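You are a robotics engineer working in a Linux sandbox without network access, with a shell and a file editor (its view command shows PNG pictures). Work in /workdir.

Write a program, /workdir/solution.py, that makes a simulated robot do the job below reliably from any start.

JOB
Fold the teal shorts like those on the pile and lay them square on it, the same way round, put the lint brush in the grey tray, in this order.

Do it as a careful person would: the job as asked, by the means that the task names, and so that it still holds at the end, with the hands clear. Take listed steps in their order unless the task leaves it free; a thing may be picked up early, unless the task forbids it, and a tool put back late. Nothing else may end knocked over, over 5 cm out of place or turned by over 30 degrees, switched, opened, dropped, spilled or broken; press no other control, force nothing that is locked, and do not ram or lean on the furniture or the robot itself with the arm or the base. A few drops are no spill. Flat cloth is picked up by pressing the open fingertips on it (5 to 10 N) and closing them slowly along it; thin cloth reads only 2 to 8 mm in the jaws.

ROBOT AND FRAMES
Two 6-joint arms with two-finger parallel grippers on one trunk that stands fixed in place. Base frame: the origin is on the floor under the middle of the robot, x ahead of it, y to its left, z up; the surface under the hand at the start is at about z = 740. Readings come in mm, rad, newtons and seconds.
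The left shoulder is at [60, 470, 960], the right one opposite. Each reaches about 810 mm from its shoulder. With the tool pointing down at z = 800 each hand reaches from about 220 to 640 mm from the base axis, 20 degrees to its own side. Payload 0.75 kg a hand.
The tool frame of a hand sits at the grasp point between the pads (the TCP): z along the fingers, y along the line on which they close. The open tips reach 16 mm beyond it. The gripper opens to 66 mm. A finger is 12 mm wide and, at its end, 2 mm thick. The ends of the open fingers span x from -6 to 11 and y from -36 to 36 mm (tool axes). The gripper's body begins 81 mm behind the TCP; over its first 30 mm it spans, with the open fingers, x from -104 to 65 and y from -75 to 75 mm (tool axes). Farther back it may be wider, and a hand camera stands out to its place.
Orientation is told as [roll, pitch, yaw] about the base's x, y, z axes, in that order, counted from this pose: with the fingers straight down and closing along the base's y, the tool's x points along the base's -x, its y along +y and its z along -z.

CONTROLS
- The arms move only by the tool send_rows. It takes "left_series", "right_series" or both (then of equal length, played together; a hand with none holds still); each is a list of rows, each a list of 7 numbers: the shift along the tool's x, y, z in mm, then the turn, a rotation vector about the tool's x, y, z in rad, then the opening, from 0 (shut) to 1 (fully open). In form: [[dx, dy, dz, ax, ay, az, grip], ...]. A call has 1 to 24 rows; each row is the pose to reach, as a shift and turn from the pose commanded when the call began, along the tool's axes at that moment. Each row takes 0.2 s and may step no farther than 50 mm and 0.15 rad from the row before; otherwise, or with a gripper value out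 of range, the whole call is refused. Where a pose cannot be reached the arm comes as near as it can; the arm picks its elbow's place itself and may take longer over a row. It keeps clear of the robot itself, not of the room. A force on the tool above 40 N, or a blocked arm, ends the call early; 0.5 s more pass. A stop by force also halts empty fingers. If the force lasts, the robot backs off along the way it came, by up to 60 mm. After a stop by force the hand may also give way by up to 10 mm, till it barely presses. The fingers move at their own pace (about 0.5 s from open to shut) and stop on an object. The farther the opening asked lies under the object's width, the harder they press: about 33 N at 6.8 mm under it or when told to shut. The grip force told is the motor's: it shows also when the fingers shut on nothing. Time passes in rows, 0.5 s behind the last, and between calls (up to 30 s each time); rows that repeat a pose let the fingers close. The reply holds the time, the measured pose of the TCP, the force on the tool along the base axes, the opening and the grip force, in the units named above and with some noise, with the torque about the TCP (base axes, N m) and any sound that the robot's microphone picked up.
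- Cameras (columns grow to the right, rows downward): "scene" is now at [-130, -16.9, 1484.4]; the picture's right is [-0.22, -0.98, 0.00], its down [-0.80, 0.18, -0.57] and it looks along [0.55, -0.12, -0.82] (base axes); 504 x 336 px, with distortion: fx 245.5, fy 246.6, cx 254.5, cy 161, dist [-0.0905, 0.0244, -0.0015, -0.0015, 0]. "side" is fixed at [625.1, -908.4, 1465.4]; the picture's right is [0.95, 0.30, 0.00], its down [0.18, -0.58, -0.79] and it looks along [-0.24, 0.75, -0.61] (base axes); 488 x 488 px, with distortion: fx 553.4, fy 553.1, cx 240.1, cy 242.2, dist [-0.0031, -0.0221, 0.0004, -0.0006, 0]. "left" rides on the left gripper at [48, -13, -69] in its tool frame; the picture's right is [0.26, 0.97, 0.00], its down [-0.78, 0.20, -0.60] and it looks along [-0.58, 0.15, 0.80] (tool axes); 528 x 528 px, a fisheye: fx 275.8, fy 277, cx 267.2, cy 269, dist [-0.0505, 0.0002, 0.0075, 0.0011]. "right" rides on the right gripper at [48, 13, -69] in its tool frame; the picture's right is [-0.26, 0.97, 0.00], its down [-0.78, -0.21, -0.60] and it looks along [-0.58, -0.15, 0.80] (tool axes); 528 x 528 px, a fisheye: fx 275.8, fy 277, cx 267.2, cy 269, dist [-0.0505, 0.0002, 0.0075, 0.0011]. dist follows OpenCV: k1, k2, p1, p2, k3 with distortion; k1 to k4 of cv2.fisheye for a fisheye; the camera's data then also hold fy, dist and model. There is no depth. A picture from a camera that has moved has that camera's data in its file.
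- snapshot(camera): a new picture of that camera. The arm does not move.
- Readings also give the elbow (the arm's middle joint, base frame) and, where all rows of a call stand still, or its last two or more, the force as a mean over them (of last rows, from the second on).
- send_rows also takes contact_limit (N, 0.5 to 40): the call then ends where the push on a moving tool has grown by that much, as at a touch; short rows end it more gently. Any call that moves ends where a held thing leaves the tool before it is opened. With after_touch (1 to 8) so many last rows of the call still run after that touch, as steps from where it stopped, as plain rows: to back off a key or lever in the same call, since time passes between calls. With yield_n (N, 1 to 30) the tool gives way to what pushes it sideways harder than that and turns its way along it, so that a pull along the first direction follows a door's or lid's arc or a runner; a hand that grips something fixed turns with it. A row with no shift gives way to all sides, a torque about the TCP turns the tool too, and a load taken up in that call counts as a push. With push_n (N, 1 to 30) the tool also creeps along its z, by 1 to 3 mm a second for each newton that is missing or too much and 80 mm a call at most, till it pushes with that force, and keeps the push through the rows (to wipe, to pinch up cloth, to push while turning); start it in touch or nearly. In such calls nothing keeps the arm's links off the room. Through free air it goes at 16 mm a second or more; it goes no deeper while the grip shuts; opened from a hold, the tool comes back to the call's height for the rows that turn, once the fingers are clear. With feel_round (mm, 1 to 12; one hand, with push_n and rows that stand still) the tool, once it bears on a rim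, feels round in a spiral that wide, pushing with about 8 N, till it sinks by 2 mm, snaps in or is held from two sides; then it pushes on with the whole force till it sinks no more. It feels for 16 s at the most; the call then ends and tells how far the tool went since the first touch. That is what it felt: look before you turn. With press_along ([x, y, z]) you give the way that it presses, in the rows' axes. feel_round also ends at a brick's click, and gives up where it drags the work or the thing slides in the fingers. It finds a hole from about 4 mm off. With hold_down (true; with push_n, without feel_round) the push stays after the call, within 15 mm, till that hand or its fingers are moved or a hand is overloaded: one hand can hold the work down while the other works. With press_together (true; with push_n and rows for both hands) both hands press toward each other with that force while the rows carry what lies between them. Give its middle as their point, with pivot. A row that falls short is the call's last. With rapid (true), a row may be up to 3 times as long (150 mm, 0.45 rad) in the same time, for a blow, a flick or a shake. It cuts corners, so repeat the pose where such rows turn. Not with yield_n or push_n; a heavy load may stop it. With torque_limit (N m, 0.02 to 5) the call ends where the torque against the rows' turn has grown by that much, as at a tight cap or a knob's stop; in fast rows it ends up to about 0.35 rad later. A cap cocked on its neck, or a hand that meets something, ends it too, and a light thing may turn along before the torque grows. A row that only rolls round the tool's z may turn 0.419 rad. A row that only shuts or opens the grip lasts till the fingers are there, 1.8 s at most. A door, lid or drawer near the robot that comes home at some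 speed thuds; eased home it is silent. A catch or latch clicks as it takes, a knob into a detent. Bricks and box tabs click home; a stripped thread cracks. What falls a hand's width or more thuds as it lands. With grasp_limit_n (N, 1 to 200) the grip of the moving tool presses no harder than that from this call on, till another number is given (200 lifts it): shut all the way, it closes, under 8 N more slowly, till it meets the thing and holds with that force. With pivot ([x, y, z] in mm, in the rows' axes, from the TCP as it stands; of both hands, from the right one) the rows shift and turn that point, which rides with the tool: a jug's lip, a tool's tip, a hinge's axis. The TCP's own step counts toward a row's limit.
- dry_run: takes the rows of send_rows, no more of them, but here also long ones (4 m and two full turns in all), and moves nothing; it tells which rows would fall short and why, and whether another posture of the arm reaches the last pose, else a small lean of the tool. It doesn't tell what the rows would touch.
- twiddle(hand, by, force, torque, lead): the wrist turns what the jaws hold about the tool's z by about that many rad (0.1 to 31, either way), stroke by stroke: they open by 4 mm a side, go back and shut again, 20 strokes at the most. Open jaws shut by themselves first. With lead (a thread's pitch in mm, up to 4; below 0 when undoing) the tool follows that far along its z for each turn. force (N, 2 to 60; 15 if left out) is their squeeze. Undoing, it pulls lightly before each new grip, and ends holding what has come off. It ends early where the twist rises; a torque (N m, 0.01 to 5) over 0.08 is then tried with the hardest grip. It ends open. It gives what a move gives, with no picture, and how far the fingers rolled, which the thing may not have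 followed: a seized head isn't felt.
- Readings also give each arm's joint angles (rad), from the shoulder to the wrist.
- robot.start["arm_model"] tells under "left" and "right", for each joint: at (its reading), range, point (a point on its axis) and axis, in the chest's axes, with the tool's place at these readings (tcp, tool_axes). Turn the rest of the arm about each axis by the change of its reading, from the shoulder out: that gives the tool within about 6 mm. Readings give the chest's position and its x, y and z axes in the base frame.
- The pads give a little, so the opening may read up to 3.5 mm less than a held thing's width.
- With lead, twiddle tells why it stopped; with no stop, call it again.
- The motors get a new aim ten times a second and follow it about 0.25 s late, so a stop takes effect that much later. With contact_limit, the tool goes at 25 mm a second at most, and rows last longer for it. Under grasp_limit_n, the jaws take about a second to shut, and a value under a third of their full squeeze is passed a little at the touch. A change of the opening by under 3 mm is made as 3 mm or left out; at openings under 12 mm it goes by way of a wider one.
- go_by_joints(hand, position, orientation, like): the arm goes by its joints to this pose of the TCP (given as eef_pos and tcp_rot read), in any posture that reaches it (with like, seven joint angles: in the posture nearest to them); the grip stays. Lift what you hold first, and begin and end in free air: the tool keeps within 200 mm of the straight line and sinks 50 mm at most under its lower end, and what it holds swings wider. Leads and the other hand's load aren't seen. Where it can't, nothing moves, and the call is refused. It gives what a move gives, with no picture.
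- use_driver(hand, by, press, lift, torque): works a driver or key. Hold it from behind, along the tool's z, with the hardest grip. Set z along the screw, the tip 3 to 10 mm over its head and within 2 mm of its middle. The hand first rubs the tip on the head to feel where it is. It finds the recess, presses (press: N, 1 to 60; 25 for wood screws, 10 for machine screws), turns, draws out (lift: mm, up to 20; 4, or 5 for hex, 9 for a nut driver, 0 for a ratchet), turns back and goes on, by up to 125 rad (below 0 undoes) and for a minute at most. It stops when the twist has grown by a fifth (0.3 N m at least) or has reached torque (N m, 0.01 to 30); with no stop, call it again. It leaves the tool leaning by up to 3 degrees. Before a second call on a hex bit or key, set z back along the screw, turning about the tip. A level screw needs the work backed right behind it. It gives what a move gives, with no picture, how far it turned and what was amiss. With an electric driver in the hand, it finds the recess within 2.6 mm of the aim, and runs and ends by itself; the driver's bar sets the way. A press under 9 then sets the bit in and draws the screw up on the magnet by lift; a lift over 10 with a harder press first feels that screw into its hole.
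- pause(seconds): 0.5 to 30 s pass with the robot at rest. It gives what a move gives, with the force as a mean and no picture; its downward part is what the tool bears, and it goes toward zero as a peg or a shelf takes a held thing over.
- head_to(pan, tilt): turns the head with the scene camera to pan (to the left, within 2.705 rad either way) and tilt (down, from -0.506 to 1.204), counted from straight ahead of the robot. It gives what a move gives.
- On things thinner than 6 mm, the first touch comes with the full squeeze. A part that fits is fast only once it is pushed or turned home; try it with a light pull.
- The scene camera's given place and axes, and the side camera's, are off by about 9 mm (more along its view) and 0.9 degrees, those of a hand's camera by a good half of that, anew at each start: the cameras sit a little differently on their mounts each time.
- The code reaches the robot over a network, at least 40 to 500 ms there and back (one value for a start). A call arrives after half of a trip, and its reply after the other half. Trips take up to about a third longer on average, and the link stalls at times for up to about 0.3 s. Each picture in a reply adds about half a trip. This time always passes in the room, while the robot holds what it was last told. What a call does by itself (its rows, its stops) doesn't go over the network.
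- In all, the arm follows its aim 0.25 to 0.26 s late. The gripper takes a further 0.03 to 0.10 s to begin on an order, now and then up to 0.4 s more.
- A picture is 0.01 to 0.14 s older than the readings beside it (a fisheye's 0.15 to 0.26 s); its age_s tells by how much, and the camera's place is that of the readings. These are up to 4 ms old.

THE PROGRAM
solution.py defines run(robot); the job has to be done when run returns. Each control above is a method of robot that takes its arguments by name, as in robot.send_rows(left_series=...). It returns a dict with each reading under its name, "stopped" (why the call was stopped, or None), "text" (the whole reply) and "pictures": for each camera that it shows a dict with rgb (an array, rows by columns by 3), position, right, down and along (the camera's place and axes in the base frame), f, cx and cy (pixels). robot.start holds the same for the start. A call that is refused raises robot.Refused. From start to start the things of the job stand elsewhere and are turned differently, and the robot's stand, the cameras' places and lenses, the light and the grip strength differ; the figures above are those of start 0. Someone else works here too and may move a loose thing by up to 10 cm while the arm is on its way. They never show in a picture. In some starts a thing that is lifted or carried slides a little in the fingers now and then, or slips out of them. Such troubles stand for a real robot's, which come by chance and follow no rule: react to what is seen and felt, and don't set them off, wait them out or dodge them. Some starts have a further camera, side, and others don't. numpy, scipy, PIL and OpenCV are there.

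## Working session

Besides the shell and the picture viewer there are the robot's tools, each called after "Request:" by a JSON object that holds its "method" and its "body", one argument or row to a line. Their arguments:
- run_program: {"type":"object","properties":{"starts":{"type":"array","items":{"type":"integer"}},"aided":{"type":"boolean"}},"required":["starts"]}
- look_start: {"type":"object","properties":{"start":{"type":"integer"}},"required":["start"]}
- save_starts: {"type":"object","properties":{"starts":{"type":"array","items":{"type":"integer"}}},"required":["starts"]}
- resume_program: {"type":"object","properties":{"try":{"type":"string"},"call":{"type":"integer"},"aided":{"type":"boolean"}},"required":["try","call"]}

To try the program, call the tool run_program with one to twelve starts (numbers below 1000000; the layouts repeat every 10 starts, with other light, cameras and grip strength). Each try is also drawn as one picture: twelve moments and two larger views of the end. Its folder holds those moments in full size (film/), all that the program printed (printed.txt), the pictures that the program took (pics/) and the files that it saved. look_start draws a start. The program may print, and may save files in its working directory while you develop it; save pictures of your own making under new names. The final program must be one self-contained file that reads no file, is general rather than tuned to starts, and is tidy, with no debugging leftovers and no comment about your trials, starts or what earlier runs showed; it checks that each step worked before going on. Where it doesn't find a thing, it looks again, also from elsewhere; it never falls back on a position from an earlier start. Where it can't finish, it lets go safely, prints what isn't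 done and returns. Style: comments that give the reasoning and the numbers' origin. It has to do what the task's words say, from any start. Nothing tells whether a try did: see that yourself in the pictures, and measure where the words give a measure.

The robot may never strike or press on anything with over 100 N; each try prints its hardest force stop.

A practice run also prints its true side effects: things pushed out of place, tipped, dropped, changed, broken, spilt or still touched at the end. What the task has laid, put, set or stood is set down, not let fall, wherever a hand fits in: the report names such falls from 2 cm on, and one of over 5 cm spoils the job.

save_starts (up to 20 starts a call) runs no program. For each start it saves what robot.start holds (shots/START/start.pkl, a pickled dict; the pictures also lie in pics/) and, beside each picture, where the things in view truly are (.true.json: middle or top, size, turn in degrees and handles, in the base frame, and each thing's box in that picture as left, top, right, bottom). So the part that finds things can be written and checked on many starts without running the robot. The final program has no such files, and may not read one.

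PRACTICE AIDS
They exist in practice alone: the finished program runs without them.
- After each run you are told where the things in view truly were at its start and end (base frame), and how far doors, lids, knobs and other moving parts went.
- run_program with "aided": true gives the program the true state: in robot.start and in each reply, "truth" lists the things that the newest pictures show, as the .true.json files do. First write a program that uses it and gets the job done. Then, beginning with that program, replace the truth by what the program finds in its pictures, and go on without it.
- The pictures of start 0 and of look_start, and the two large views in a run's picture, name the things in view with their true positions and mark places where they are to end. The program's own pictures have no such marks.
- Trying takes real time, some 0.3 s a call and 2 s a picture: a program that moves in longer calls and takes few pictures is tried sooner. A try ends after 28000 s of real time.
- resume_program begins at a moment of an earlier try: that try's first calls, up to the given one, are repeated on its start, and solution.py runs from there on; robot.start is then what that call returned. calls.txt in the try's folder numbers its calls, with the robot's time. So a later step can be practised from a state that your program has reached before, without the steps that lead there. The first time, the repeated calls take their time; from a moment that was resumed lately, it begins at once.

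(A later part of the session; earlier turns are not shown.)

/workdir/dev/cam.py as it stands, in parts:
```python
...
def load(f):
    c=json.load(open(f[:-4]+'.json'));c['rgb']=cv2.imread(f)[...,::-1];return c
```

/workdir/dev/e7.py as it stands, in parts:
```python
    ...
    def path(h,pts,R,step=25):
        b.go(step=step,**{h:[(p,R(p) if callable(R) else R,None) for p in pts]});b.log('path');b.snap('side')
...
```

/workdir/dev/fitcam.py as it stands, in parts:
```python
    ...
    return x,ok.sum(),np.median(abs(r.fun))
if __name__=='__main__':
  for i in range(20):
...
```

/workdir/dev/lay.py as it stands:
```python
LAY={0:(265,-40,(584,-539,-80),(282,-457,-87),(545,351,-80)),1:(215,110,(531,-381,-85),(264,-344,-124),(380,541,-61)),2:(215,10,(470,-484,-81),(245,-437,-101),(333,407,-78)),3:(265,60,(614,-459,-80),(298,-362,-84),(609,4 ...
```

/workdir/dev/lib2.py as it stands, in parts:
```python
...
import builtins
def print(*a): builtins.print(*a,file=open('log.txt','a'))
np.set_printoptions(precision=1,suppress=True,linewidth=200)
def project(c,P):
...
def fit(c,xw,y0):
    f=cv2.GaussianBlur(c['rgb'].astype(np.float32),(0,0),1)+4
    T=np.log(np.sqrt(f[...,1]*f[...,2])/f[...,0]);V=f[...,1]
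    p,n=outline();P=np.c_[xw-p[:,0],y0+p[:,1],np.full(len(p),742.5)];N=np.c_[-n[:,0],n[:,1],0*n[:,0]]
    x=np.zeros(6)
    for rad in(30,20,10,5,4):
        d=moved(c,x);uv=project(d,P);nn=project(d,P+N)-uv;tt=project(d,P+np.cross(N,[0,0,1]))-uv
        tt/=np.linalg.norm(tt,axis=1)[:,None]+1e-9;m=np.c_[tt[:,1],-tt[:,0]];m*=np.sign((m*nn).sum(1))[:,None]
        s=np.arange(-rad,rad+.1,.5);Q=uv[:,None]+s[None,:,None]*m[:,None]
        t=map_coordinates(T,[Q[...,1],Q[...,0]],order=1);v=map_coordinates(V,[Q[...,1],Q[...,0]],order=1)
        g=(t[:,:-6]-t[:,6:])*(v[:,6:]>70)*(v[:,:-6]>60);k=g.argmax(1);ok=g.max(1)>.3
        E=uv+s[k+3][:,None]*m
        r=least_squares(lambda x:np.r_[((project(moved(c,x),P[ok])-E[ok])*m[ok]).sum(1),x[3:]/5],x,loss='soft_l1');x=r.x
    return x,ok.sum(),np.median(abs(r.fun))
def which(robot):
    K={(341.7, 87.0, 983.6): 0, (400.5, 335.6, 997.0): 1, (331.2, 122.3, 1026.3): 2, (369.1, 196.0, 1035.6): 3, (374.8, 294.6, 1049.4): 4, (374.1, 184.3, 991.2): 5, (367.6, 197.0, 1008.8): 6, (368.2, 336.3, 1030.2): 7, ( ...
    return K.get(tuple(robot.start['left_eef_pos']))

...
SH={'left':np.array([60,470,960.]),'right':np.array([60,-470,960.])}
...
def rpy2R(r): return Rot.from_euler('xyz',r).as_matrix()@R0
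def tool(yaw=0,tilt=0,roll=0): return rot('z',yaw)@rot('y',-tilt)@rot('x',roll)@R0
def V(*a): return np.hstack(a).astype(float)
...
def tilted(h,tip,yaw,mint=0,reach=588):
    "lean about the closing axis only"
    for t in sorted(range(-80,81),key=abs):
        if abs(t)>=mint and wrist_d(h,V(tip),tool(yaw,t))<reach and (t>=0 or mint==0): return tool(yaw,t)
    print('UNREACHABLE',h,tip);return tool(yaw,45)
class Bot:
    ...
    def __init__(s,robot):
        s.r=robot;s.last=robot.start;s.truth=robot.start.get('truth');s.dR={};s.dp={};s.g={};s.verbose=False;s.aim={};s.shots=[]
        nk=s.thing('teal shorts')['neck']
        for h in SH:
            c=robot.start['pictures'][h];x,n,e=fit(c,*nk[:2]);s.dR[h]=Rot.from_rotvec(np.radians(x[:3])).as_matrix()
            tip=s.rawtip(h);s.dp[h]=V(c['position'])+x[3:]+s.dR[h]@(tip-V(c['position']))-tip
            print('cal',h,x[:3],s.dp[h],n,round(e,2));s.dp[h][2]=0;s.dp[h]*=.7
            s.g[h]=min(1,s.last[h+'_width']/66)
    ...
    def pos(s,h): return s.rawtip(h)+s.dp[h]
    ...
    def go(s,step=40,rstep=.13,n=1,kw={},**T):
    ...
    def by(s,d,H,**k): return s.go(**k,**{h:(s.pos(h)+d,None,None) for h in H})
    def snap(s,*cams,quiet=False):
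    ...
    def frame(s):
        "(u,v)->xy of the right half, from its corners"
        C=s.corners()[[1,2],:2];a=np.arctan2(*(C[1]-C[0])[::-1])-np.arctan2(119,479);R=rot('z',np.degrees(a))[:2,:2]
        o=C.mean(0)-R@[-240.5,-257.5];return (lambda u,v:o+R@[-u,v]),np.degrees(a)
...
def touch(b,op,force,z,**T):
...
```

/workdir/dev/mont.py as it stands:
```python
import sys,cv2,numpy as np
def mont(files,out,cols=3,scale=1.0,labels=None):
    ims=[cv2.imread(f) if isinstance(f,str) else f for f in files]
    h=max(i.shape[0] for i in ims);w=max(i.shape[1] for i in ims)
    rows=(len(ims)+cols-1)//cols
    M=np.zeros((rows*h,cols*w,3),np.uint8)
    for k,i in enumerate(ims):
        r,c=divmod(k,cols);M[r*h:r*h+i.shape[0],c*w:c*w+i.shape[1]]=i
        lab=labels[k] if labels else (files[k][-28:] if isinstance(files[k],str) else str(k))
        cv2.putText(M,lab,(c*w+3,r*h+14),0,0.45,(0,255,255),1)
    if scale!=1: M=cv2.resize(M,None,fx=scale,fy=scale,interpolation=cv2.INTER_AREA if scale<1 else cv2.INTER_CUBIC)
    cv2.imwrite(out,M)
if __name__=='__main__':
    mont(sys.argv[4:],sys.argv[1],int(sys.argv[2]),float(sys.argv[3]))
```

```bash
cd /workdir; grep -H "PINCH C 0" runs/011_start*/log.txt; grep -n -B3 -A3 "PINCH C 0 left" runs/011_start2/log.txt | cut -c1-330; sed -n 20,40p runs/011_start2/calls.txt; python3 - <<E
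import pickle
s=pickle.load(open('/workdir/shots/0/start.pkl','rb'));print(s['text'][-900:])
E
```

```text
runs/011_start2/log.txt:PINCH C 0 left 7.8 (6.6, 6.7) (6.6, 7.1) (6.6, 7.1)
runs/011_start2/log.txt:PINCH C 0 right 7.8 (7.9, 5.4) (7.6, 4.8) (7.6, 4.3)
runs/011_start8/log.txt:PINCH C 0 left 3.5 (2.3, 26.1) (2.1, 25.4) (2.1, 26.1)
runs/011_start8/log.txt:PINCH C 0 right 3.5 (2.3, 25.7) (2.3, 26.4) (2.3, 26.7)
26-left_finger_force: 6.7
27-left_joint angles: [0.646, 0.349, 0.0, 2.335, 0.223, 0.667, 0.422]
28-l
29:PINCH C 0 left 7.8 (6.6, 6.7) (6.6, 7.1) (6.6, 7.1)
30-PINCH C 0 right 7.8 (7.9, 5.4) (7.6, 4.8) (7.6, 4.3)
31-   truth [[215, 332, 742], [216, -318, 742], [680, -181, 745], [679, 194, 750]] [675, 7, 742] 757.0 1.0
32-[58.6] press l [388.4 249.6 742.7] e [ 0.  -0.1 -0.1] F [-1.1  1.2 10.2] w 35.8 0.1 
20 23.4 s snapshot
21 23.9 s snapshot
22 26.6 s send_rows
23 26.9 s snapshot
24 29.6 s send_rows
25 30.9 s send_rows
26 32.3 s send_rows
27 33.8 s send_rows
28 41.6 s send_rows
29 43.0 s send_rows
30 44.2 s send_rows
31 45.7 s send_rows
32 46.9 s send_rows
33 48.1 s send_rows
34 49.5 s send_rows
35 49.8 s snapshot
36 53.8 s send_rows
37 54.9 s send_rows
38 57.0 s send_rows
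39 58.6 s send_rows
40 65.6 s send_rows
t: 0.0
left_eef_pos: [341.7, 87.0, 983.6]
left_tcp_rot: [0.014, 0.009, -0.005]
left_contact_force: [-0.2, 0.8, -0.3]
left_ft_torque: [0.0, 0.01, -0.01]
left_width: 66.1
left_finger_force: 0.0
left_joint angles: [0.937, 0.433, 0.0, 1.22, 0.0, 1.508, 0.93]
left_elbow: [167.1, 325.0, 1207.9]
right_eef_pos: [374.0, -183.4, 970.3]
right_tcp_rot: [-0.01, 0.01, 0.004]
right_contact_force: [-0.1, -0.1, -0.5]
right_ft_torque: [0.0, 0.01, 0.0]
right_width: 66.1
right_finger_force: 0.2
right_joint angles: [0.74, 0.262, 0.0, 1.524, 0.0, 1.37, 0.735]
right_elbow: [159.9, -379.0, 1234.1]
chest position: [-0.1, 0.1, 960.0]
chest axes: [[1.0, -0.0004, 0.0], [0.0004, 1.0, 0.0], [0.0, 0.0, 1.0]]
head pan, tilt: [-0.216, 0.969]
```

```bash
cd /workdir; cat > solution.py <<'E'
def run(robot):
    def S(tag,g,n=1,**kw):
        r=robot.send_rows(left_series=[[0,0,0,0,0,0,g]]*n,right_series=[[0,0,0,0,0,0,g]]*n,**kw)
        print(tag,r['t'],r['left_width'],r['left_finger_force'],'|',r['right_width'],r['right_finger_force'],r['left_contact_force'][2],r['stopped'],[l for l in r['text'].split('\n') if not l.startswith(('left','right','chest','head','t:'))])
    r=robot.start;print([l for l in r['text'].split('\n') if not l.startswith(('left','right','chest','head','t:'))])
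    S('plain',0);S('plain8',0,8)
    r=robot.pause(seconds=2);print('pause',r['left_width'],r['left_finger_force'])
    S('.01',.01);S('0',0)
    S('.05',.05);S('0',0)
    S('.12',.12);S('0',0)
    S('.2',.2);S('0',0)
E
```

```text
(no output)
```

Request:
{"method": "resume_program", "body": {
  "try": "011_start2",
  "call": 28
}}

```text
start 2: the program ran to its end; ended at 73 s after 11 calls; force stops 0; side effects: spare pair is still touched; picture: runs/012_start2/film.png
truly, at the start (base frame, mm): teal shorts middle [453.0, 10.0, 743.0], its own corners (two of the hem, then the upper outer ends) [[215.0, 327.0, 746.0], [215.0, -307.0, 746.0], [695.0, -188.0, 747.0], [694.0, 205.0, 751.0]], the middle of its top edge [695.0, 10.0, 742.0], 100% lying open; lint brush middle [245.0, -437.0, 751.0], turned -101.0 degrees; spare tray top [333.0, 407.0, 744.0], turned -78.0 degrees; grey tray middle [333.0, 407.0, 754.0], turned -78.0 degrees
truly, at the end (base frame, mm): teal shorts middle [446.0, 9.0, 743.0], its own corners (two of the hem, then the upper outer ends) [[219.0, 312.0, 742.0], [220.0, -293.0, 742.0], [687.0, -183.0, 745.0], [686.0, 198.0, 750.0]], the middle of its top edge [683.0, 9.0, 742.0], 99% lying open; lint brush middle [245.0, -437.0, 751.0], turned -101.0 degrees; spare tray top [333.0, 407.0, 744.0], turned -78.0 degrees; grey tray middle [333.0, 407.0, 754.0], turned -78.0 degrees; folded teal shorts middle [463.0, -480.0, 748.0], turned -84.0 degrees; folded teal shorts middle [470.0, -484.0, 764.0], turned -81.0 degrees
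[]
plain 42.6 6.6 7.2 | 7.9 5.0 9.0 None []
plain8 45.0 6.6 6.8 | 7.9 5.1 8.5 None []
pause 6.6 7.5
.01 53.7 6.6 7.2 | 7.9 4.6 13.5 None []
0 59.5 6.6 7.8 | 7.9 4.9 14.4 None []
.05 61.8 6.3 7.9 | 6.7 9.8 1.7 None []
0 63.0 4.8 20.4 | 5.5 19.9 3.1 None []
.12 64.5 8.4 2.2 | 8.5 3.0 2.8 None []
0 70.4 5.2 17.3 | 8.5 3.6 2.6 None []
.2 71.9 13.3 0.4 | 13.1 0.1 3.4 None []
0 73.1 4.8 20.2 | 5.5 19.9 1.6 None []
```

```bash
cd /workdir; cat > dev/e10.py <<'E'
def run(robot):
    b=Bot(robot);key=which(robot)
    robot.head_to(pan=0,tilt=0.9)
    spots=[((455,290,0),(455,-285,0)),((280,245,-90),(280,-250,90)),((380,180,-90),(380,-170,90)),((190,200,-90),(190,-215,90)),((290,130,-90),(290,-140,90)),((380,260,0),(380,-260,0))]
    for i,(l,r) in enumerate(spots):
        name='PQRSTU'[(i+key)%6];F,a=b.frame();T={}
        for h,(u,v,yw) in(('left',l),('right',r)):
            p=F(u,v);T[h]=(p,tool(0,-12) if yw==0 and u>440 else tilted(h,V(p,742),yw))
        pa=touch(b,36 if name!='U' else 44,6,742,**T);out={h:[] for h in T}
        def S(tag,g,H=T,**kw):
            t0=b.last['t'];b.go(kw=kw,**{h:(None,None,g) for h in H})
            for h in H: out[h].append('%s(%.1f)%s/%s'%(tag,b.last['t']-t0,b.last[h+'_width'],b.last[h+'_finger_force']))
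        if name in 'PU': S('p',0)
        if name in 'QR': S('n',0,**pa)
        if name=='S': S('n',.2,**pa);S('p',0)
        if name=='T': S('r',0,rapid=True)
        for k in range(3):
            H=[h for h in T if b.last[h+'_finger_force']<15]
            if not H: break
            S('o',.05 if name in 'QP' else .2,H);S('s',0,H)
        b.by(UP*25,T,n=3);b.go(n=2,**{h:(V(b.pos(h)[:2],772),None,None) for h in T})
        for h in T: print('PINCH',name,str(i)+h[0],*out[h],'=>',b.last[h+'_width'],b.last[h+'_finger_force'])
        b.by(-UP*15,T,n=2);b.go(**{h:(None,None,.6) for h in T});b.by(UP*70,T);b.snap('scene',quiet=True)
E
cat dev/lib2.py dev/e10.py > solution.py
```

```text
(no output)
```

Request:
{"method": "run_program", "body": {
  "starts": [0,1,2,3,4,5],
  "aided": true
}}

```text
start 0: the program ran to its end; ended at 150 s after 84 calls; force stops 0; side effects: none; picture: runs/013_start0/film.png
truly, at the start (base frame, mm): teal shorts middle [503.0, -40.0, 743.0], its own corners (two of the hem, then the upper outer ends) [[265.0, 277.0, 746.0], [265.0, -357.0, 746.0], [744.0, -239.0, 747.0], [744.0, 154.0, 751.0]], the middle of its top edge [745.0, -40.0, 742.0], 100% lying open; lint brush middle [282.0, -457.0, 751.0], turned -87.0 degrees; spare tray top [545.0, 351.0, 744.0], turned -80.0 degrees; grey tray middle [545.0, 351.0, 754.0], turned -80.0 degrees
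truly, at the end (base frame, mm): teal shorts middle [459.0, -44.0, 743.0], its own corners (two of the hem, then the upper outer ends) [[256.0, 284.0, 742.0], [253.0, -365.0, 754.0], [682.0, -241.0, 746.0], [690.0, 142.0, 752.0]], the middle of its top edge [691.0, -47.0, 742.0], 93% lying open; lint brush middle [282.0, -457.0, 751.0], turned -87.0 degrees; spare tray top [545.0, 351.0, 744.0], turned -80.0 degrees; grey tray middle [545.0, 351.0, 754.0], turned -80.0 degrees; folded teal shorts middle [577.0, -535.0, 748.0], turned -83.0 degrees; folded teal shorts middle [584.0, -539.0, 764.0], turned -80.0 degrees

start 1: the program ran to its end; ended at 182 s after 86 calls; force stops 0; side effects: none; picture: runs/013_start1/film.png
truly, at the start (base frame, mm): teal shorts middle [453.0, 110.0, 743.0], its own corners (two of the hem, then the upper outer ends) [[215.0, 427.0, 746.0], [215.0, -207.0, 746.0], [695.0, -88.0, 747.0], [694.0, 305.0, 751.0]], the middle of its top edge [695.0, 110.0, 742.0], 100% lying open; lint brush middle [264.0, -344.0, 751.0], turned -124.0 degrees; spare tray top [380.0, 541.0, 744.0], turned -61.0 degrees; grey tray middle [380.0, 541.0, 754.0], turned -61.0 degrees
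truly, at the end (base frame, mm): teal shorts middle [417.0, 108.0, 743.0], its own corners (two of the hem, then the upper outer ends) [[211.0, 435.0, 749.0], [222.0, -226.0, 742.0], [641.0, -90.0, 748.0], [642.0, 299.0, 754.0]], the middle of its top edge [650.0, 107.0, 742.0], 93% lying open; lint brush middle [264.0, -344.0, 751.0], turned -124.0 degrees; spare tray top [380.0, 541.0, 744.0], turned -61.0 degrees; grey tray middle [380.0, 541.0, 754.0], turned -61.0 degrees; folded teal shorts middle [524.0, -376.0, 748.0], turned -88.0 degrees; folded teal shorts middle [531.0, -381.0, 764.0], turned -85.0 degrees

start 2: the program ran to its end; ended at 202 s after 90 calls; force stops 0; side effects: none; picture: runs/013_start2/film.png
truly, at the start (base frame, mm): teal shorts middle [453.0, 10.0, 743.0], its own corners (two of the hem, then the upper outer ends) [[215.0, 327.0, 746.0], [215.0, -307.0, 746.0], [695.0, -188.0, 747.0], [694.0, 205.0, 751.0]], the middle of its top edge [695.0, 10.0, 742.0], 100% lying open; lint brush middle [245.0, -437.0, 751.0], turned -101.0 degrees; spare tray top [333.0, 407.0, 744.0], turned -78.0 degrees; grey tray middle [333.0, 407.0, 754.0], turned -78.0 degrees
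truly, at the end (base frame, mm): teal shorts middle [414.0, 3.0, 743.0], its own corners (two of the hem, then the upper outer ends) [[217.0, 330.0, 743.0], [215.0, -333.0, 744.0], [644.0, -191.0, 745.0], [632.0, 201.0, 751.0]], the middle of its top edge [645.0, 7.0, 742.0], 94% lying open; lint brush middle [245.0, -437.0, 751.0], turned -101.0 degrees; spare tray top [333.0, 407.0, 744.0], turned -78.0 degrees; grey tray middle [333.0, 407.0, 754.0], turned -78.0 degrees; folded teal shorts middle [463.0, -480.0, 748.0], turned -84.0 degrees; folded teal shorts middle [470.0, -484.0, 764.0], turned -81.0 degrees

start 3: the program ran to its end; ended at 126 s after 82 calls; force stops 0; side effects: none; picture: runs/013_start3/film.png
truly, at the start (base frame, mm): teal shorts middle [503.0, 60.0, 743.0], its own corners (two of the hem, then the upper outer ends) [[265.0, 377.0, 746.0], [265.0, -257.0, 746.0], [745.0, -138.0, 747.0], [744.0, 255.0, 751.0]], the middle of its top edge [745.0, 60.0, 742.0], 100% lying open; lint brush middle [298.0, -362.0, 751.0], turned -84.0 degrees; spare tray top [609.0, 457.0, 744.0], turned -57.0 degrees
truly, at the end (base frame, mm): teal shorts middle [462.0, 55.0, 743.0], its own corners (two of the hem, then the upper outer ends) [[238.0, 371.0, 750.0], [260.0, -273.0, 742.0], [697.0, -137.0, 745.0], [687.0, 254.0, 751.0]], the middle of its top edge [696.0, 60.0, 742.0], 95% lying open; lint brush middle [298.0, -362.0, 751.0], turned -84.0 degrees; spare tray top [609.0, 457.0, 744.0], turned -57.0 degrees; grey tray middle [609.0, 457.0, 754.0], turned -57.0 degrees; folded teal shorts middle [607.0, -455.0, 748.0], turned -83.0 degrees; folded teal shorts middle [614.0, -459.0, 764.0], turned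 -80.0 degrees

start 4: the program ran to its end; ended at 166 s after 90 calls; force stops 0; side effects: none; picture: runs/013_start4/film.png
truly, at the start (base frame, mm): teal shorts middle [453.0, 110.0, 743.0], its own corners (two of the hem, then the upper outer ends) [[215.0, 427.0, 746.0], [215.0, -207.0, 746.0], [694.0, -89.0, 747.0], [694.0, 304.0, 751.0]], the middle of its top edge [695.0, 110.0, 742.0], 100% lying open; lint brush middle [282.0, -419.0, 751.0], turned -90.0 degrees; spare tray top [467.0, 529.0, 744.0], turned -90.0 degrees; grey tray middle [467.0, 529.0, 754.0], turned -90.0 degrees
truly, at the end (base frame, mm): teal shorts middle [418.0, 114.0, 743.0], its own corners (two of the hem, then the upper outer ends) [[222.0, 439.0, 750.0], [217.0, -213.0, 755.0], [640.0, -88.0, 746.0], [643.0, 304.0, 750.0]], the middle of its top edge [648.0, 109.0, 742.0], 94% lying open; lint brush middle [282.0, -419.0, 751.0], turned -90.0 degrees; spare tray top [467.0, 529.0, 744.0], turned -90.0 degrees; grey tray middle [467.0, 529.0, 754.0], turned -90.0 degrees; folded teal shorts middle [562.0, -409.0, 748.0], turned -83.0 degrees; folded teal shorts middle [569.0, -413.0, 764.0], turned -80.0 degrees

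start 5: the program ran to its end; ended at 143 s after 82 calls; force stops 0; side effects: none; picture: runs/013_start5/film.png
truly, at the start (base frame, mm): teal shorts middle [503.0, 60.0, 743.0], its own corners (two of the hem, then the upper outer ends) [[265.0, 377.0, 746.0], [265.0, -257.0, 746.0], [744.0, -139.0, 747.0], [744.0, 254.0, 751.0]], the middle of its top edge [745.0, 60.0, 742.0], 100% lying open; lint brush middle [354.0, -441.0, 751.0], turned -128.0 degrees; spare tray top [560.0, 508.0, 744.0], turned -60.0 degrees; grey tray middle [560.0, 508.0, 754.0], turned -60.0 degrees
truly, at the end (base frame, mm): teal shorts middle [460.0, 59.0, 743.0], its own corners (two of the hem, then the upper outer ends) [[254.0, 375.0, 754.0], [259.0, -276.0, 744.0], [688.0, -138.0, 745.0], [686.0, 255.0, 751.0]], the middle of its top edge [692.0, 60.0, 742.0], 94% lying open; lint brush middle [354.0, -441.0, 751.0], turned -128.0 degrees; spare tray top [560.0, 508.0, 744.0], turned -60.0 degrees; grey tray middle [560.0, 508.0, 754.0], turned -60.0 degrees; folded teal shorts middle [631.0, -435.0, 748.0], turned -81.0 degrees; folded teal shorts middle [638.0, -439.0, 764.0], turned -78.0 degrees
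```

```bash
cd /workdir; ls runs | tail -2; grep -h "PINCH" runs/013_start*/log.txt | sort -k2,3 | cut -c7-
```

```text
013_start4
013_start5
P 0l p(5.8)4.2/32.9 => 4.2 33.4
P 0r p(5.8)2.4/12.0 o(1.0)3.1/0.9 s(1.2)2.4/32.8 => 2.4 33.0
P 1l p(5.6)6.4/8.4 o(1.5)6.0/12.8 s(0.9)4.6/33.0 => 3.7 33.0
P 1r p(5.6)7.4/5.1 o(1.5)6.2/13.3 s(0.9)4.4/32.7 => 4.4 32.7
P 2l p(5.5)6.6/3.1 o(2.2)4.0/0.0 s(5.5)2.0/33.5 => 2.0 32.9
P 2r p(5.5)3.3/4.1 o(2.2)3.3/4.0 s(5.5)3.3/4.4 o(0.8)3.3/4.5 s(5.6)3.3/4.1 o(0.7)3.3/4.8 s(5.6)3.3/5.1 => 2.0 32.9
P 3l p(5.6)2.3/8.7 o(1.4)3.1/0.3 s(1.0)2.3/23.2 => 2.0 22.8
P 3r p(5.6)6.2/7.6 o(1.4)5.9/10.8 s(1.0)5.1/23.1 => 4.7 22.7
P 4l p(5.8)7.4/3.3 o(2.4)6.3/9.2 s(1.0)5.3/20.5 => 5.2 20.0
P 4r p(5.8)7.8/2.5 o(2.4)3.1/0.2 s(1.0)2.2/20.0 => 2.2 20.1
P 5l p(5.9)2.2/29.0 => 2.2 29.2
P 5r p(5.9)3.0/4.0 o(1.7)3.3/1.4 s(1.3)2.2/29.2 => 2.2 28.8
Q 0l n(5.9)3.0/4.3 o(1.5)4.1/0.1 s(1.5)2.2/29.7 => 2.2 28.8
Q 0r n(5.9)4.1/17.6 => 4.1 17.7
Q 1l n(5.8)6.6/12.6 o(1.5)6.6/13.6 s(1.2)4.5/32.8 => 4.5 33.5
Q 1r n(5.8)4.2/33.1 => 4.2 32.7
Q 2l n(5.6)4.4/3.5 o(1.4)4.4/3.7 s(5.6)4.4/3.5 o(0.8)4.4/3.7 s(5.6)4.4/3.4 o(0.8)4.4/3.1 s(5.5)4.4/3.5 => 2.1 33.0
Q 2r n(5.6)6.9/9.0 o(1.4)6.2/13.9 s(5.6)4.4/33.1 => 4.1 33.4
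Q 3l n(5.6)2.6/4.6 o(2.5)3.6/0.0 s(1.0)2.0/33.3 => 2.0 32.8
Q 3r n(5.6)5.9/6.9 o(2.5)5.3/15.8 s(1.0)4.3/33.2 => 4.3 33.0
Q 4l n(5.6)3.1/2.7 o(1.4)4.3/0.1 s(1.0)2.3/22.0 => 2.3 22.0
Q 4r n(5.6)6.6/2.6 o(1.4)3.1/0.9 s(1.0)2.3/23.1 => 2.3 23.1
Q 5l n(5.7)2.8/4.7 o(1.9)3.5/0.8 s(1.0)2.2/19.9 => 2.2 20.2
Q 5r n(5.7)5.0/20.0 => 5.0 19.6
R 0l n(5.8)8.0/4.4 o(2.1)12.7/0.0 s(5.9)6.8/7.2 o(1.2)12.7/0.1 s(5.8)6.8/6.9 o(1.0)12.8/0.1 s(5.8)6.8/6.6 => 6.8 6.2
R 0r n(5.8)6.8/12.1 o(2.1)12.3/0.0 s(5.9)7.2/9.4 o(1.2)12.4/0.0 s(5.8)6.7/8.8 o(1.0)12.1/0.0 s(5.8)6.5/8.1 => 2.2 19.9
R 1l n(6.1)5.2/18.6 => 4.8 17.4
R 1r n(6.1)3.0/6.2 o(1.2)12.2/0.1 s(5.9)4.1/4.2 o(1.3)12.6/0.0 s(5.9)4.4/4.4 o(1.4)12.9/0.2 s(5.9)4.8/3.9 => 2.2 29.3
R 2l n(5.8)0.0/25.5 => 0.0 25.7
R 2r n(5.8)7.0/4.0 o(1.0)12.6/0.2 s(5.8)4.5/3.7 o(1.2)12.9/0.1 s(1.4)2.1/32.9 => 2.1 32.8
R 3l n(5.1)2.1/33.6 => 2.1 32.7
R 3r n(5.1)2.1/33.1 => 2.1 32.8
R 4l n(5.6)2.0/33.2 => 2.0 32.0
R 4r n(5.6)2.0/8.1 o(1.1)12.5/0.1 s(5.6)4.3/4.6 o(1.0)12.5/0.2 s(5.5)4.3/4.2 o(1.0)12.5/0.1 s(5.5)4.6/4.4 => 1.3 32.6
R 5l n(5.6)2.3/9.7 o(0.8)12.5/0.1 s(1.2)2.3/23.3 => 2.3 23.1
R 5r n(5.6)5.1/23.3 => 5.1 23.2
S 0l n(1.3)12.1/5.6 p(3.4)6.2/12.7 o(0.8)13.3/0.2 s(3.2)2.0/23.1 => 2.0 23.0
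S 0r n(1.3)11.7/2.0 p(3.4)4.7/23.1 => 4.7 22.9
S 1l n(1.8)12.3/0.0 p(5.8)5.2/4.8 o(5.8)13.2/0.1 s(5.8)4.6/5.4 o(5.8)13.5/0.1 s(5.7)4.8/3.2 o(1.4)12.8/0.0 s(5.8)5.0/2.5 => 4.6 2.0
S 1r n(1.8)11.6/2.1 p(5.8)6.5/10.7 o(5.8)13.5/0.1 s(5.8)6.7/9.0 o(5.8)13.8/0.0 s(5.7)5.9/13.3 o(1.4)13.0/0.6 s(5.8)6.4/8.3 => 6.0 8.2
S 2l n(1.9)13.3/0.1 p(5.9)5.5/6.2 o(1.4)12.9/0.1 s(5.9)5.5/5.9 o(1.3)12.9/0.1 s(5.9)4.4/6.3 o(1.2)12.9/0.1 s(5.9)4.1/6.5 => 2.2 29.4
S 2r n(1.9)13.3/1.8 p(5.9)5.9/10.0 o(1.4)12.6/0.0 s(5.9)6.3/8.3 o(1.3)12.9/0.0 s(5.9)6.3/7.1 o(1.2)12.9/0.0 s(5.9)6.3/7.3 => 6.3 6.4
S 3l n(1.8)12.2/1.6 p(5.8)3.8/3.0 o(1.2)12.9/0.1 s(5.8)2.4/6.7 o(1.2)12.9/0.0 s(5.8)2.4/7.1 o(1.2)12.9/0.1 s(1.3)2.1/33.1 => 2.1 33.2
S 3r n(1.8)11.9/2.4 p(5.8)2.1/33.0 => 2.1 32.9
S 4l n(1.6)12.7/2.7 p(5.5)6.4/9.8 o(1.0)13.1/0.0 s(5.6)6.2/13.1 o(0.8)12.9/0.0 s(5.6)6.4/8.9 o(1.0)13.1/0.1 s(5.5)6.2/12.4 => 4.4 33.0
S 4r n(1.6)11.5/1.7 p(5.5)2.3/11.4 o(1.0)12.9/0.0 s(5.6)2.1/32.9 => 2.1 33.3
S 5l n(1.7)11.9/3.7 p(5.5)3.6/7.2 o(1.8)12.9/0.1 s(1.0)2.0/32.6 => 2.0 32.7
S 5r n(1.7)12.5/0.1 p(5.5)0.0/25.2 => 0.0 25.5
T 0l r(5.5)4.3/6.2 o(1.4)13.2/0.1 s(5.6)4.3/7.0 o(1.0)13.2/0.0 s(0.9)3.3/32.9 => 3.3 32.4
T 0r r(5.5)2.3/9.9 o(1.4)12.9/0.1 s(5.6)2.6/6.9 o(1.0)13.2/0.0 s(0.9)2.0/33.6 => 2.0 32.6
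T 1l r(5.6)2.3/9.8 o(0.8)12.9/0.0 s(5.6)2.7/6.5 o(0.8)12.9/0.1 s(1.2)2.3/22.5 => 2.3 22.3
T 1r r(5.6)5.9/22.9 => 4.7 22.9
T 2l r(5.8)6.7/8.0 o(6.2)13.8/0.0 s(5.8)6.7/6.2 o(1.6)13.9/0.1 s(1.0)5.1/19.6 => 4.8 19.6
T 2r r(5.8)2.4/12.5 o(6.2)12.7/0.0 s(5.8)2.2/20.0 => 2.2 20.0
T 3l r(5.9)2.2/19.7 => 2.2 19.7
T 3r r(5.9)0.4/1.5 o(1.3)12.9/0.1 s(1.4)0.0/22.4 => 0.0 23.3
T 4l r(2.0)2.1/23.6 => 2.1 23.2
T 4r r(2.0)2.1/25.3 => 2.1 24.8
T 5l r(1.9)2.3/28.5 => 2.3 28.5
T 5r r(1.9)2.3/32.7 => 2.3 32.9
U 0l p(1.8)3.0/32.5 => 3.0 32.9
U 0r p(1.8)5.1/20.4 => 4.8 19.8
U 1l p(5.5)4.6/19.7 => 4.0 32.7
U 1r p(5.5)6.9/6.1 o(1.0)12.5/0.1 s(1.4)4.3/32.9 => 4.3 33.2
U 2l p(5.6)9.0/5.5 o(1.0)12.9/0.0 s(1.0)3.5/23.2 => 3.5 23.1
U 2r p(5.6)7.4/3.5 o(1.0)13.3/0.0 s(1.0)5.1/23.1 => 4.7 23.2
U 3l p(5.8)6.5/2.7 o(2.1)13.2/0.1 s(1.0)3.7/19.6 => 3.7 19.8
U 3r p(5.8)6.4/5.1 o(2.1)13.3/0.0 s(1.0)5.2/19.3 => 5.0 19.7
U 4l p(2.4)2.2/20.4 => 1.9 20.4
U 4r p(2.4)7.8/26.4 => 7.4 25.8
U 5l p(5.8)7.3/6.7 o(1.0)13.3/0.1 s(1.6)3.8/33.1 => 3.5 32.9
U 5r p(5.8)4.9/20.6 => 4.9 20.1
```

```bash
cd /workdir/dev; cat > calib1.py <<'E'
import pickle,glob,sys,builtins
from PIL import Image
exec(open('lib2.py').read().replace("def print(*a)","def _p(*a)"))
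from lay import LAY
out={}
for s in range(12):
    st=pickle.load(open(f'../shots/{s}/start.pkl','rb'));sh=pickle.load(open(f'../runs/011_start{s}/shots.pkl','rb'))
    fs=[f for f in sorted(glob.glob(f'../runs/011_start{s}/pics/*.png')) if '/000_' not in f]
    xh,y0=LAY[s%10][:2]
    for h in SH:
        L=[(st['pictures'][h],st)]+[({**c,'rgb':np.array(Image.open(f))[...,:3]},r) for (n,c,r),f in list(zip(sh,fs))[:13] if n==h]
        rows=[]
        for c,r in L:
            x,n,e=fit(c,xh+480,y0);dR=Rot.from_rotvec(np.radians(x[:3])).as_matrix();R=rpy2R(r[h+'_tcp_rot']);tip=V(r[h+'_eef_pos'])+16*R[:,2]
            dp=V(c['position'])+x[3:]+dR@(tip-V(c['position']))-tip
            rows.append((r[h+'_joint angles'],tip,R,x[:3],dp,n,e))
            if s<3: print(s,h[0],tip.round(),'dR',x[:3],'dp',dp,n,round(e,2))
        out[s,h]=rows
pickle.dump(out,open('calib1.pkl','wb'))
E
python3 calib1.py
```

```text
0 l [342.  87. 968.] dR [ 0.9 -0.5 -1.5] dp [ 9.1 15.1 -6.3] 182 0.48
0 l [285. 232. 927.] dR [ 2.  -0.1 -2. ] dp [ 7.5  9.1 -6.1] 154 0.51
0 l [415. 148. 952.] dR [ 2.6 -0.  -1.7] dp [ 7.4 -4.9 -6.2] 204 0.5
0 l [515.  70. 998.] dR [ 2.9  0.3 -1.5] dp [13.  -4.6 -3.7] 150 0.49
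0 l [398. -13. 894.] dR [ 2.4 -0.1 -2.5] dp [ 25.5   5.5 -10.7] 119 0.45
0 l [321. 278. 978.] dR [ 2.5 -0.  -1.6] dp [ 7.9  0.4 -5.1] 176 0.44
0 l [491. 249. 953.] dR [ 2.3  1.  -1.1] dp [ 7.   6.1 -7.6] 64 0.51
0 r [ 374. -184.  954.] dR [ 0.8 -1.5  2.4] dp [ 6.  -6.3 -5.5] 178 0.51
0 r [ 323. -368.  930.] dR [-1.7 -1.5  2.7] dp [ 4.3  7.3 -2.7] 190 0.51
0 r [ 425. -334.  950.] dR [-1.5 -1.5  2.7] dp [ 4.   8.5 -4.4] 225 0.5
0 r [ 556. -367. 1000.] dR [-2.3 -1.1  2.1] dp [ 6.5 10.3 -3.4] 157 0.06
0 r [ 331. -436.  980.] dR [-3.3 -1.8  3. ] dp [2.5 5.2 1.6] 69 0.43
0 r [ 432. -142.  900.] dR [-1.4 -2.   2.5] dp [10.4  5.4 -3.6] 111 0.5
0 r [328. -95. 910.] dR [-0.8 -1.3  3.1] dp [6.6 6.4 3.3] 170 0.99
1 l [400. 336. 981.] dR [-2.2  3.9  3.9] dp [-8.4  1.7  4.8] 157 0.5
1 l [307. 390. 934.] dR [-3.9  3.   4.4] dp [-14.1   6.1  -4.2] 142 0.5
1 l [422. 311. 945.] dR [-1.5  3.6  4.3] dp [-1.8 10.3  4.6] 177 0.49
1 l [525. 230. 998.] dR [-2.3  3.8  3.7] dp [-2.  15.4 -3.1] 112 0.39
1 l [410. 146. 897.] dR [-1.3  4.2  4.3] dp [ 1.1  8.9 -4.8] 111 0.48
1 l [337. 436. 976.] dR [-2.1  2.8  3.8] dp [-9.9  1.5  7.7] 193 0.47
1 l [501. 412. 951.] dR [-2.   2.3  4. ] dp [-7.7 -6.1 -1.4] 68 0.09
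1 r [ 287.  -25. 1038.] dR [-3.  -3.7  0.5] dp [-1.4  4.6 -3.5] 215 0.5
1 r [ 328. -226.  932.] dR [-4.4 -1.9  3.1] dp [ 3.7 -1.2  3.9] 202 0.48
1 r [ 430. -192.  950.] dR [-4.4 -1.7  2.4] dp [ 2.9 -0.8 -1.3] 196 0.5
1 r [ 561. -225.  999.] dR [-4.6 -0.5  1.3] dp [ 5.2  1.6 -4.2] 149 0.05
1 r [ 337. -293.  978.] dR [-5.3 -1.7  3. ] dp [2.9 4.4 6.6] 65 0.46
1 r [437.   2. 901.] dR [-3.6 -2.7  2.6] dp [ 1.   6.4 -6.9] 103 0.48
1 r [332.  48. 914.] dR [-3.6 -2.3  3.2] dp [ 4.2 -1.7  0.4] 165 0.56
2 l [ 331.  123. 1010.] dR [ 0.  -1.1  1.4] dp [-4.   4.1  4.6] 209 0.5
2 l [299. 291. 930.] dR [-0.7 -0.6  1.4] dp [-2.1  6.3  2.1] 149 0.52
2 l [423. 205. 951.] dR [0.2 0.2 1.5] dp [ 2.6 -2.2  6.1] 182 0.46
2 l [523. 128. 997.] dR [-0.2  0.6  1.2] dp [2.9 1.5 5.1] 123 0.44
2 l [408.  45. 896.] dR [-0.5  0.2  0.8] dp [ 5.1  5.  -0.4] 106 0.44
2 l [333. 335. 981.] dR [ 0.4 -0.3  1.7] dp [0.5 0.8 6.2] 178 0.47
2 l [496. 308. 951.] dR [0.6 0.2 1.8] dp [ 2.8  0.9 -4. ] 46 0.49
2 r [ 334. -111.  999.] dR [ 3.4 -2.  -0.2] dp [-10.   16.6  -5.6] 221 0.51
2 r [ 333. -339.  930.] dR [ 2.3 -2.4 -0.4] dp [-3.7 11.6  0.9] 174 0.47
2 r [ 438. -299.  949.] dR [ 2.5 -2.2 -0.4] dp [-0.8  8.4 -1.7] 185 0.51
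2 r [ 569. -332.  998.] dR [ 2.2 -2.1 -0.1] dp [ 3.3  5.7 -2.9] 141 0.05
2 r [ 342. -400.  978.] dR [ 1.1 -2.6  0.3] dp [ 3.5 15.6  3.3] 59 0.5
2 r [ 444. -106.  899.] dR [ 2.9 -2.6 -1. ] dp [-0.2 13.1  0.3] 106 0.42
2 r [338. -65. 910.] dR [ 3.4 -0.5 -0.1] dp [-3.  10.3  2.4] 176 1.0
```

```bash
cd /workdir/dev; cat > calib2.py <<'E'
import pickle,glob,sys,builtins,os
from PIL import Image
src=open('lib2.py').read().replace("def print(*a)","def _p(*a)").replace("return x,ok.sum(),np.median(abs(r.fun))","return x,P[ok],E[ok],m[ok],r.fun[:-3]")
exec(src)
from lay import LAY
if not os.path.exists('calib2.pkl'):
  out={}
  for s in range(12):
    st=pickle.load(open(f'../shots/{s}/start.pkl','rb'));sh=pickle.load(open(f'../runs/011_start{s}/shots.pkl','rb'))
    fs=[f for f in sorted(glob.glob(f'../runs/011_start{s}/pics/*.png')) if '/000_' not in f]
    xh,y0=LAY[s%10][:2]
    for h in SH:
        L=[(st['pictures'][h],st)]+[({**c,'rgb':np.array(Image.open(f))[...,:3]},r) for (n,c,r),f in list(zip(sh,fs))[:13] if n==h]
        rows=[]
        for c,r in L:
            x,P,E,m,res=fit(c,xh+480,y0);k=abs(res)<3
            rows.append(dict(q=V(r[h+'_joint angles']),tcp=V(r[h+'_eef_pos']),R=rpy2R(r[h+'_tcp_rot']),c={k:v for k,v in c.items() if k!='rgb'},x=x,P=P[k],E=E[k],m=m[k]))
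        out[s,h]=(st['arm_model'][h],rows)
  pickle.dump(out,open('calib2.pkl','wb'))
out=pickle.load(open('calib2.pkl','rb'))
J=[0,1,3,4,5,6]
def axes(M,q):
    R=np.eye(3);t=np.array([0,0,960.]);A=[];Pt=[]
    for j in J:
        a=R@V(M['axis'][j]);p=R@V(M['point'][j])+t;A.append(a);Pt.append(p)
        Q=Rot.from_rotvec(a*(q[j]-M['at'][j])).as_matrix();R=Q@R;t=Q@(t-p)+p
    return np.array(A),np.array(Pt),R@V(M['tcp'])+t
def err(d,x,model):
    "rotation vector and shift of the TCP"
    if model=='const': return np.radians(x[:3]),x[3:6]
    dq=np.radians(x[:6]);w=dq@d['A'];dp=dq@np.cross(d['A'],d['tcp']-d['Pt'])
    if model=='jointrot': return w,x[12:15]
    if model=='joint+': dp=dp+x[12:15]
    return w,dp
def cam(d,x,model):
    w,dp=err(d,x,model);Q=Rot.from_rotvec(w).as_matrix();Qm=Rot.from_rotvec(d['R']@np.radians(x[6:9])).as_matrix();c=dict(d['c'])
    for k in('right','down','along'): c[k]=Q@Qm@V(c[k])
    c['position']=d['tcp']+dp+Q@(V(c['position'])-d['tcp']+d['R']@x[9:12]);return c
def res(rows,x,model): return [((project(cam(d,x,model),d['P'])-d['E'])*d['m']).sum(1) for d in rows]
if __name__=='__main__':
  for key,(M,rows) in out.items():
    for d in rows: d['A'],d['Pt'],fk=axes(M,d['q'])
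    line=f'{key[0]}{key[1][0]}'
    for model in('const','joint','joint+','jointrot'):
        sg=np.r_[[4]*3,[10]*3 if model=='const' else [4]*3,[.5]*3,[4]*3,[8]*3]
        r=least_squares(lambda x:np.r_[np.hstack(res(rows[1:],x,model))/3,x/sg],np.zeros(15),loss='soft_l1')
        e=[np.sqrt(np.mean(v**2)) for v in res(rows,r.x,model)];line+=f' | {model} {e[0]:.1f} {np.mean(e[1:]):.2f}'
        if model=='joint+': tail=r.x
    print(line,tail)
E
python3 calib2.py
```

```text
0l | const 2.9 1.28 | joint 1.9 1.25 | joint+ 1.9 1.07 | jointrot 1.6 1.16 [-0.1  0.1  1.9 -1.7 -0.5 -1.3  0.1 -0.  -0.  -6.   5.3  1.3  3.8 -7.5  5.6]
0r | const 3.0 1.45 | joint 1.4 1.18 | joint+ 1.3 1.08 | jointrot 1.6 1.03 [ 0.4 -0.2  0.9 -1.6 -1.5 -1.7  0.2  0.1 -0.  -5.6 -1.5  1.6 -1.5  5.1 -0.6]
1l | const 2.8 2.15 | joint 1.3 1.12 | joint+ 1.5 0.96 | jointrot 3.3 1.34 [-1.1 -0.3 -1.   3.   3.5  1.9  0.1  0.2 -0.   8.6 -0.7 -4.3  5.3  0.8 -5.8]
1r | const 5.8 1.60 | joint 1.6 1.42 | joint+ 3.3 1.07 | jointrot 1.9 1.16 [ 1.4  0.7  1.7 -4.3 -1.3 -0.3  0.   0.1  0.   2.6  2.  -6.8  7.6  8.   8.3]
2l | const 1.5 1.06 | joint 1.4 1.13 | joint+ 1.6 1.02 | jointrot 1.4 1.03 [-0.4  0.3  0.4 -0.5 -0.7  1.2  0.3 -0.3 -0.1  0.2  4.9 -6.5 -4.  -5.   2.2]
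2r | const 565.9 2.00 | joint 1.8 1.32 | joint+ 1.9 1.03 | jointrot 2.0 1.11 [-0.4  0.3  1.1  1.  -4.5 -0.2 -0.3 -0.4 -0.   3.4  2.6 -0.1 -8.1  4.8  4. ]
3l | const 5.1 2.75 | joint 3.6 2.60 | joint+ 5.1 2.53 | jointrot 4.3 2.56 [-1.2  1.4  3.2  0.1 -2.5 -4.7 -0.1 -0.2  0.2 -5.  -5.  -1.8  5.9 -9.8 15.8]
3r | const 4.7 2.16 | joint 0.9 0.98 | joint+ 0.9 0.97 | jointrot 2.9 1.31 [-1.4  0.8 -0.4  3.4  0.9 -3.2 -0.1 -0.4 -0.1 -2.  -1.5 -8.5 -1.3  0.2  2.2]
4l | const 2.1 2.95 | joint 4.5 2.94 | joint+ 5.0 2.80 | jointrot 2.3 2.80 [ -1.4   0.8   1.   -0.9  -2.6  -2.1   1.   -1.5  -0.    7.2   3.1 -30.5  -8.3 -13.5 -25.6]
4r | const 3.0 1.59 | joint 1.5 1.18 | joint+ 1.1 1.07 | jointrot 1.5 1.18 [ 0.5  0.5 -0.7 -2.5  2.1 -4.6 -0.   0.3 -0.  -7.1 -2.6  2.7  3.2  6.5 -1.2]
5l | const 3.8 1.87 | joint 3.5 1.83 | joint+ 4.2 1.79 | jointrot 2.6 1.75 [ -1.4   0.5   1.8   1.8  -2.5   3.3   0.4  -0.7   0.    5.4  -8.  -22.7  -0.6  -6.6  -2.3]
5r | const 5.8 2.05 | joint 1.6 1.32 | joint+ 1.0 0.99 | jointrot 3.1 1.17 [  0.6   0.8  -0.4  -1.6  -2.9   1.2   0.1  -0.3   0.    5.7  -0.8  -2.8 -11.8   2.1   2. ]
6l | const 1.7 1.84 | joint 2.7 1.74 | joint+ 3.9 1.63 | jointrot 2.0 1.73 [-0.6  1.5  2.  -0.7 -4.2 -0.6 -0.2 -0.7 -0.   6.  -1.4 -9.5 -6.3 -5.5  8.3]
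6r | const 3.6 1.69 | joint 1.5 1.28 | joint+ 1.0 1.07 | jointrot 1.6 1.25 [-0.9  0.8 -1.3  2.5 -0.8  2.6 -0.3  0.4  0.  -2.  -0.3  2.7 -9.4 -2.7 -0.6]
7l | const 1.6 1.67 | joint 1.5 1.34 | joint+ 1.8 1.21 | jointrot 1.3 1.37 [ 0.5  0.9  0.9 -3.2 -2.4 -0.9  0.1 -0.3 -0.   0.6 -0.5 -5.1 -3.2 -5.9  6.9]
7r | const 3.4 1.64 | joint 1.8 1.19 | joint+ 1.2 1.01 | jointrot 1.3 1.17 [-0.3  0.1  0.3  0.8 -3.1  3.   0.  -0.3 -0.   1.6  3.4  0.5 -8.8  1.6  1.3]
8l | const 5.0 2.59 | joint 1.4 1.26 | joint+ 1.7 1.06 | jointrot 5.1 1.56 [-1.9 -0.1  0.9  3.7  0.8  2.4  0.8 -0.1 -0.   0.2  6.8  6.2  6.3 -5.7 -0.2]
8r | const 2.7 1.37 | joint 1.2 1.16 | joint+ 1.5 1.06 | jointrot 1.6 1.05 [ 0.2  0.3  0.3 -0.8 -1.7 -5.9 -0.5  0.3 -0.  -5.2 -2.1  1.9 -3.5  4.2 -0.2]
9l | const 2.8 1.99 | joint 2.6 1.86 | joint+ 3.9 1.77 | jointrot 2.0 1.85 [ -0.2   0.8   1.8  -2.6  -1.4  -4.7  -0.1  -0.5   0.1  -2.1  -2.6 -10.8  -1.  -10.1  -2.4]
9r | const 4.5 1.59 | joint 1.7 1.33 | joint+ 1.7 1.01 | jointrot 2.2 1.16 [-0.1  0.3  1.6  0.1 -0.3  3.7 -0.2 -0.6  0.   3.7  4.4  0.4  9.1  4.3  6.4]
10l | const 3.1 1.35 | joint 1.8 1.29 | joint+ 1.5 1.13 | jointrot 1.4 1.22 [-0.  -0.3  1.3 -1.8  0.5 -0.3  0.2  0.6 -0.  -0.4  1.8  7.1  4.5 -9.2 -1.2]
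10r | const 3.9 1.38 | joint 1.2 1.08 | joint+ 1.1 1.00 | jointrot 1.6 0.98 [ 0.4 -0.   0.8 -1.6 -1.5 -1.8 -0.1  0.  -0.  -6.6 -2.3 -0.  -2.6  3.5  2.4]
11l | const 1.7 2.43 | joint 1.2 1.27 | joint+ 1.6 1.10 | jointrot 3.8 1.62 [-1.3 -0.   0.4  2.7  1.9  2.5 -0.   0.2 -0.  -6.9  0.3 10.8  7.2 -3.8  0.4]
11r | const 4.1 1.57 | joint 1.4 1.38 | joint+ 2.0 1.07 | jointrot 1.4 1.16 [ 1.4  0.7  1.6 -4.3 -1.2 -0.1  0.1 -0.3 -0.   7.3  2.9 -8.7  6.9  7.   8.6]
```

```bash
cd /workdir/dev; python3 - <<'E'
import glob,cv2,numpy as np
from mont import mont
fs=[];lb=[]
for s in (1,6,2,3,8,14):
    r=[x for x in sorted(glob.glob(f'/workdir/runs/010_start{s}/pics/*_right.png')) if '/000_' not in x][:2]
    n=int(r[0].split('/')[-1][:3]);sc=sorted(glob.glob(f'/workdir/runs/010_start{s}/pics/*_scene.png'));sd=sorted(glob.glob(f'/workdir/runs/010_start{s}/pics/*_side.png'))
    num=lambda x:int(x.split('/')[-1][:3])
    a=[x for x in sc if num(x)<n][-1];b=[x for x in sd if num(x)<n][-1];c=[x for x in sd if num(x)>n][0]
    im=cv2.imread(a)[40:260,130:390];im=cv2.resize(im,(528,447),interpolation=cv2.INTER_CUBIC)
    fs+=[im,b,*r,c];lb+=[str(s)]*5
mont(fs,'m.png',5,.62,lb)
E
```

```text
(no output)
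```

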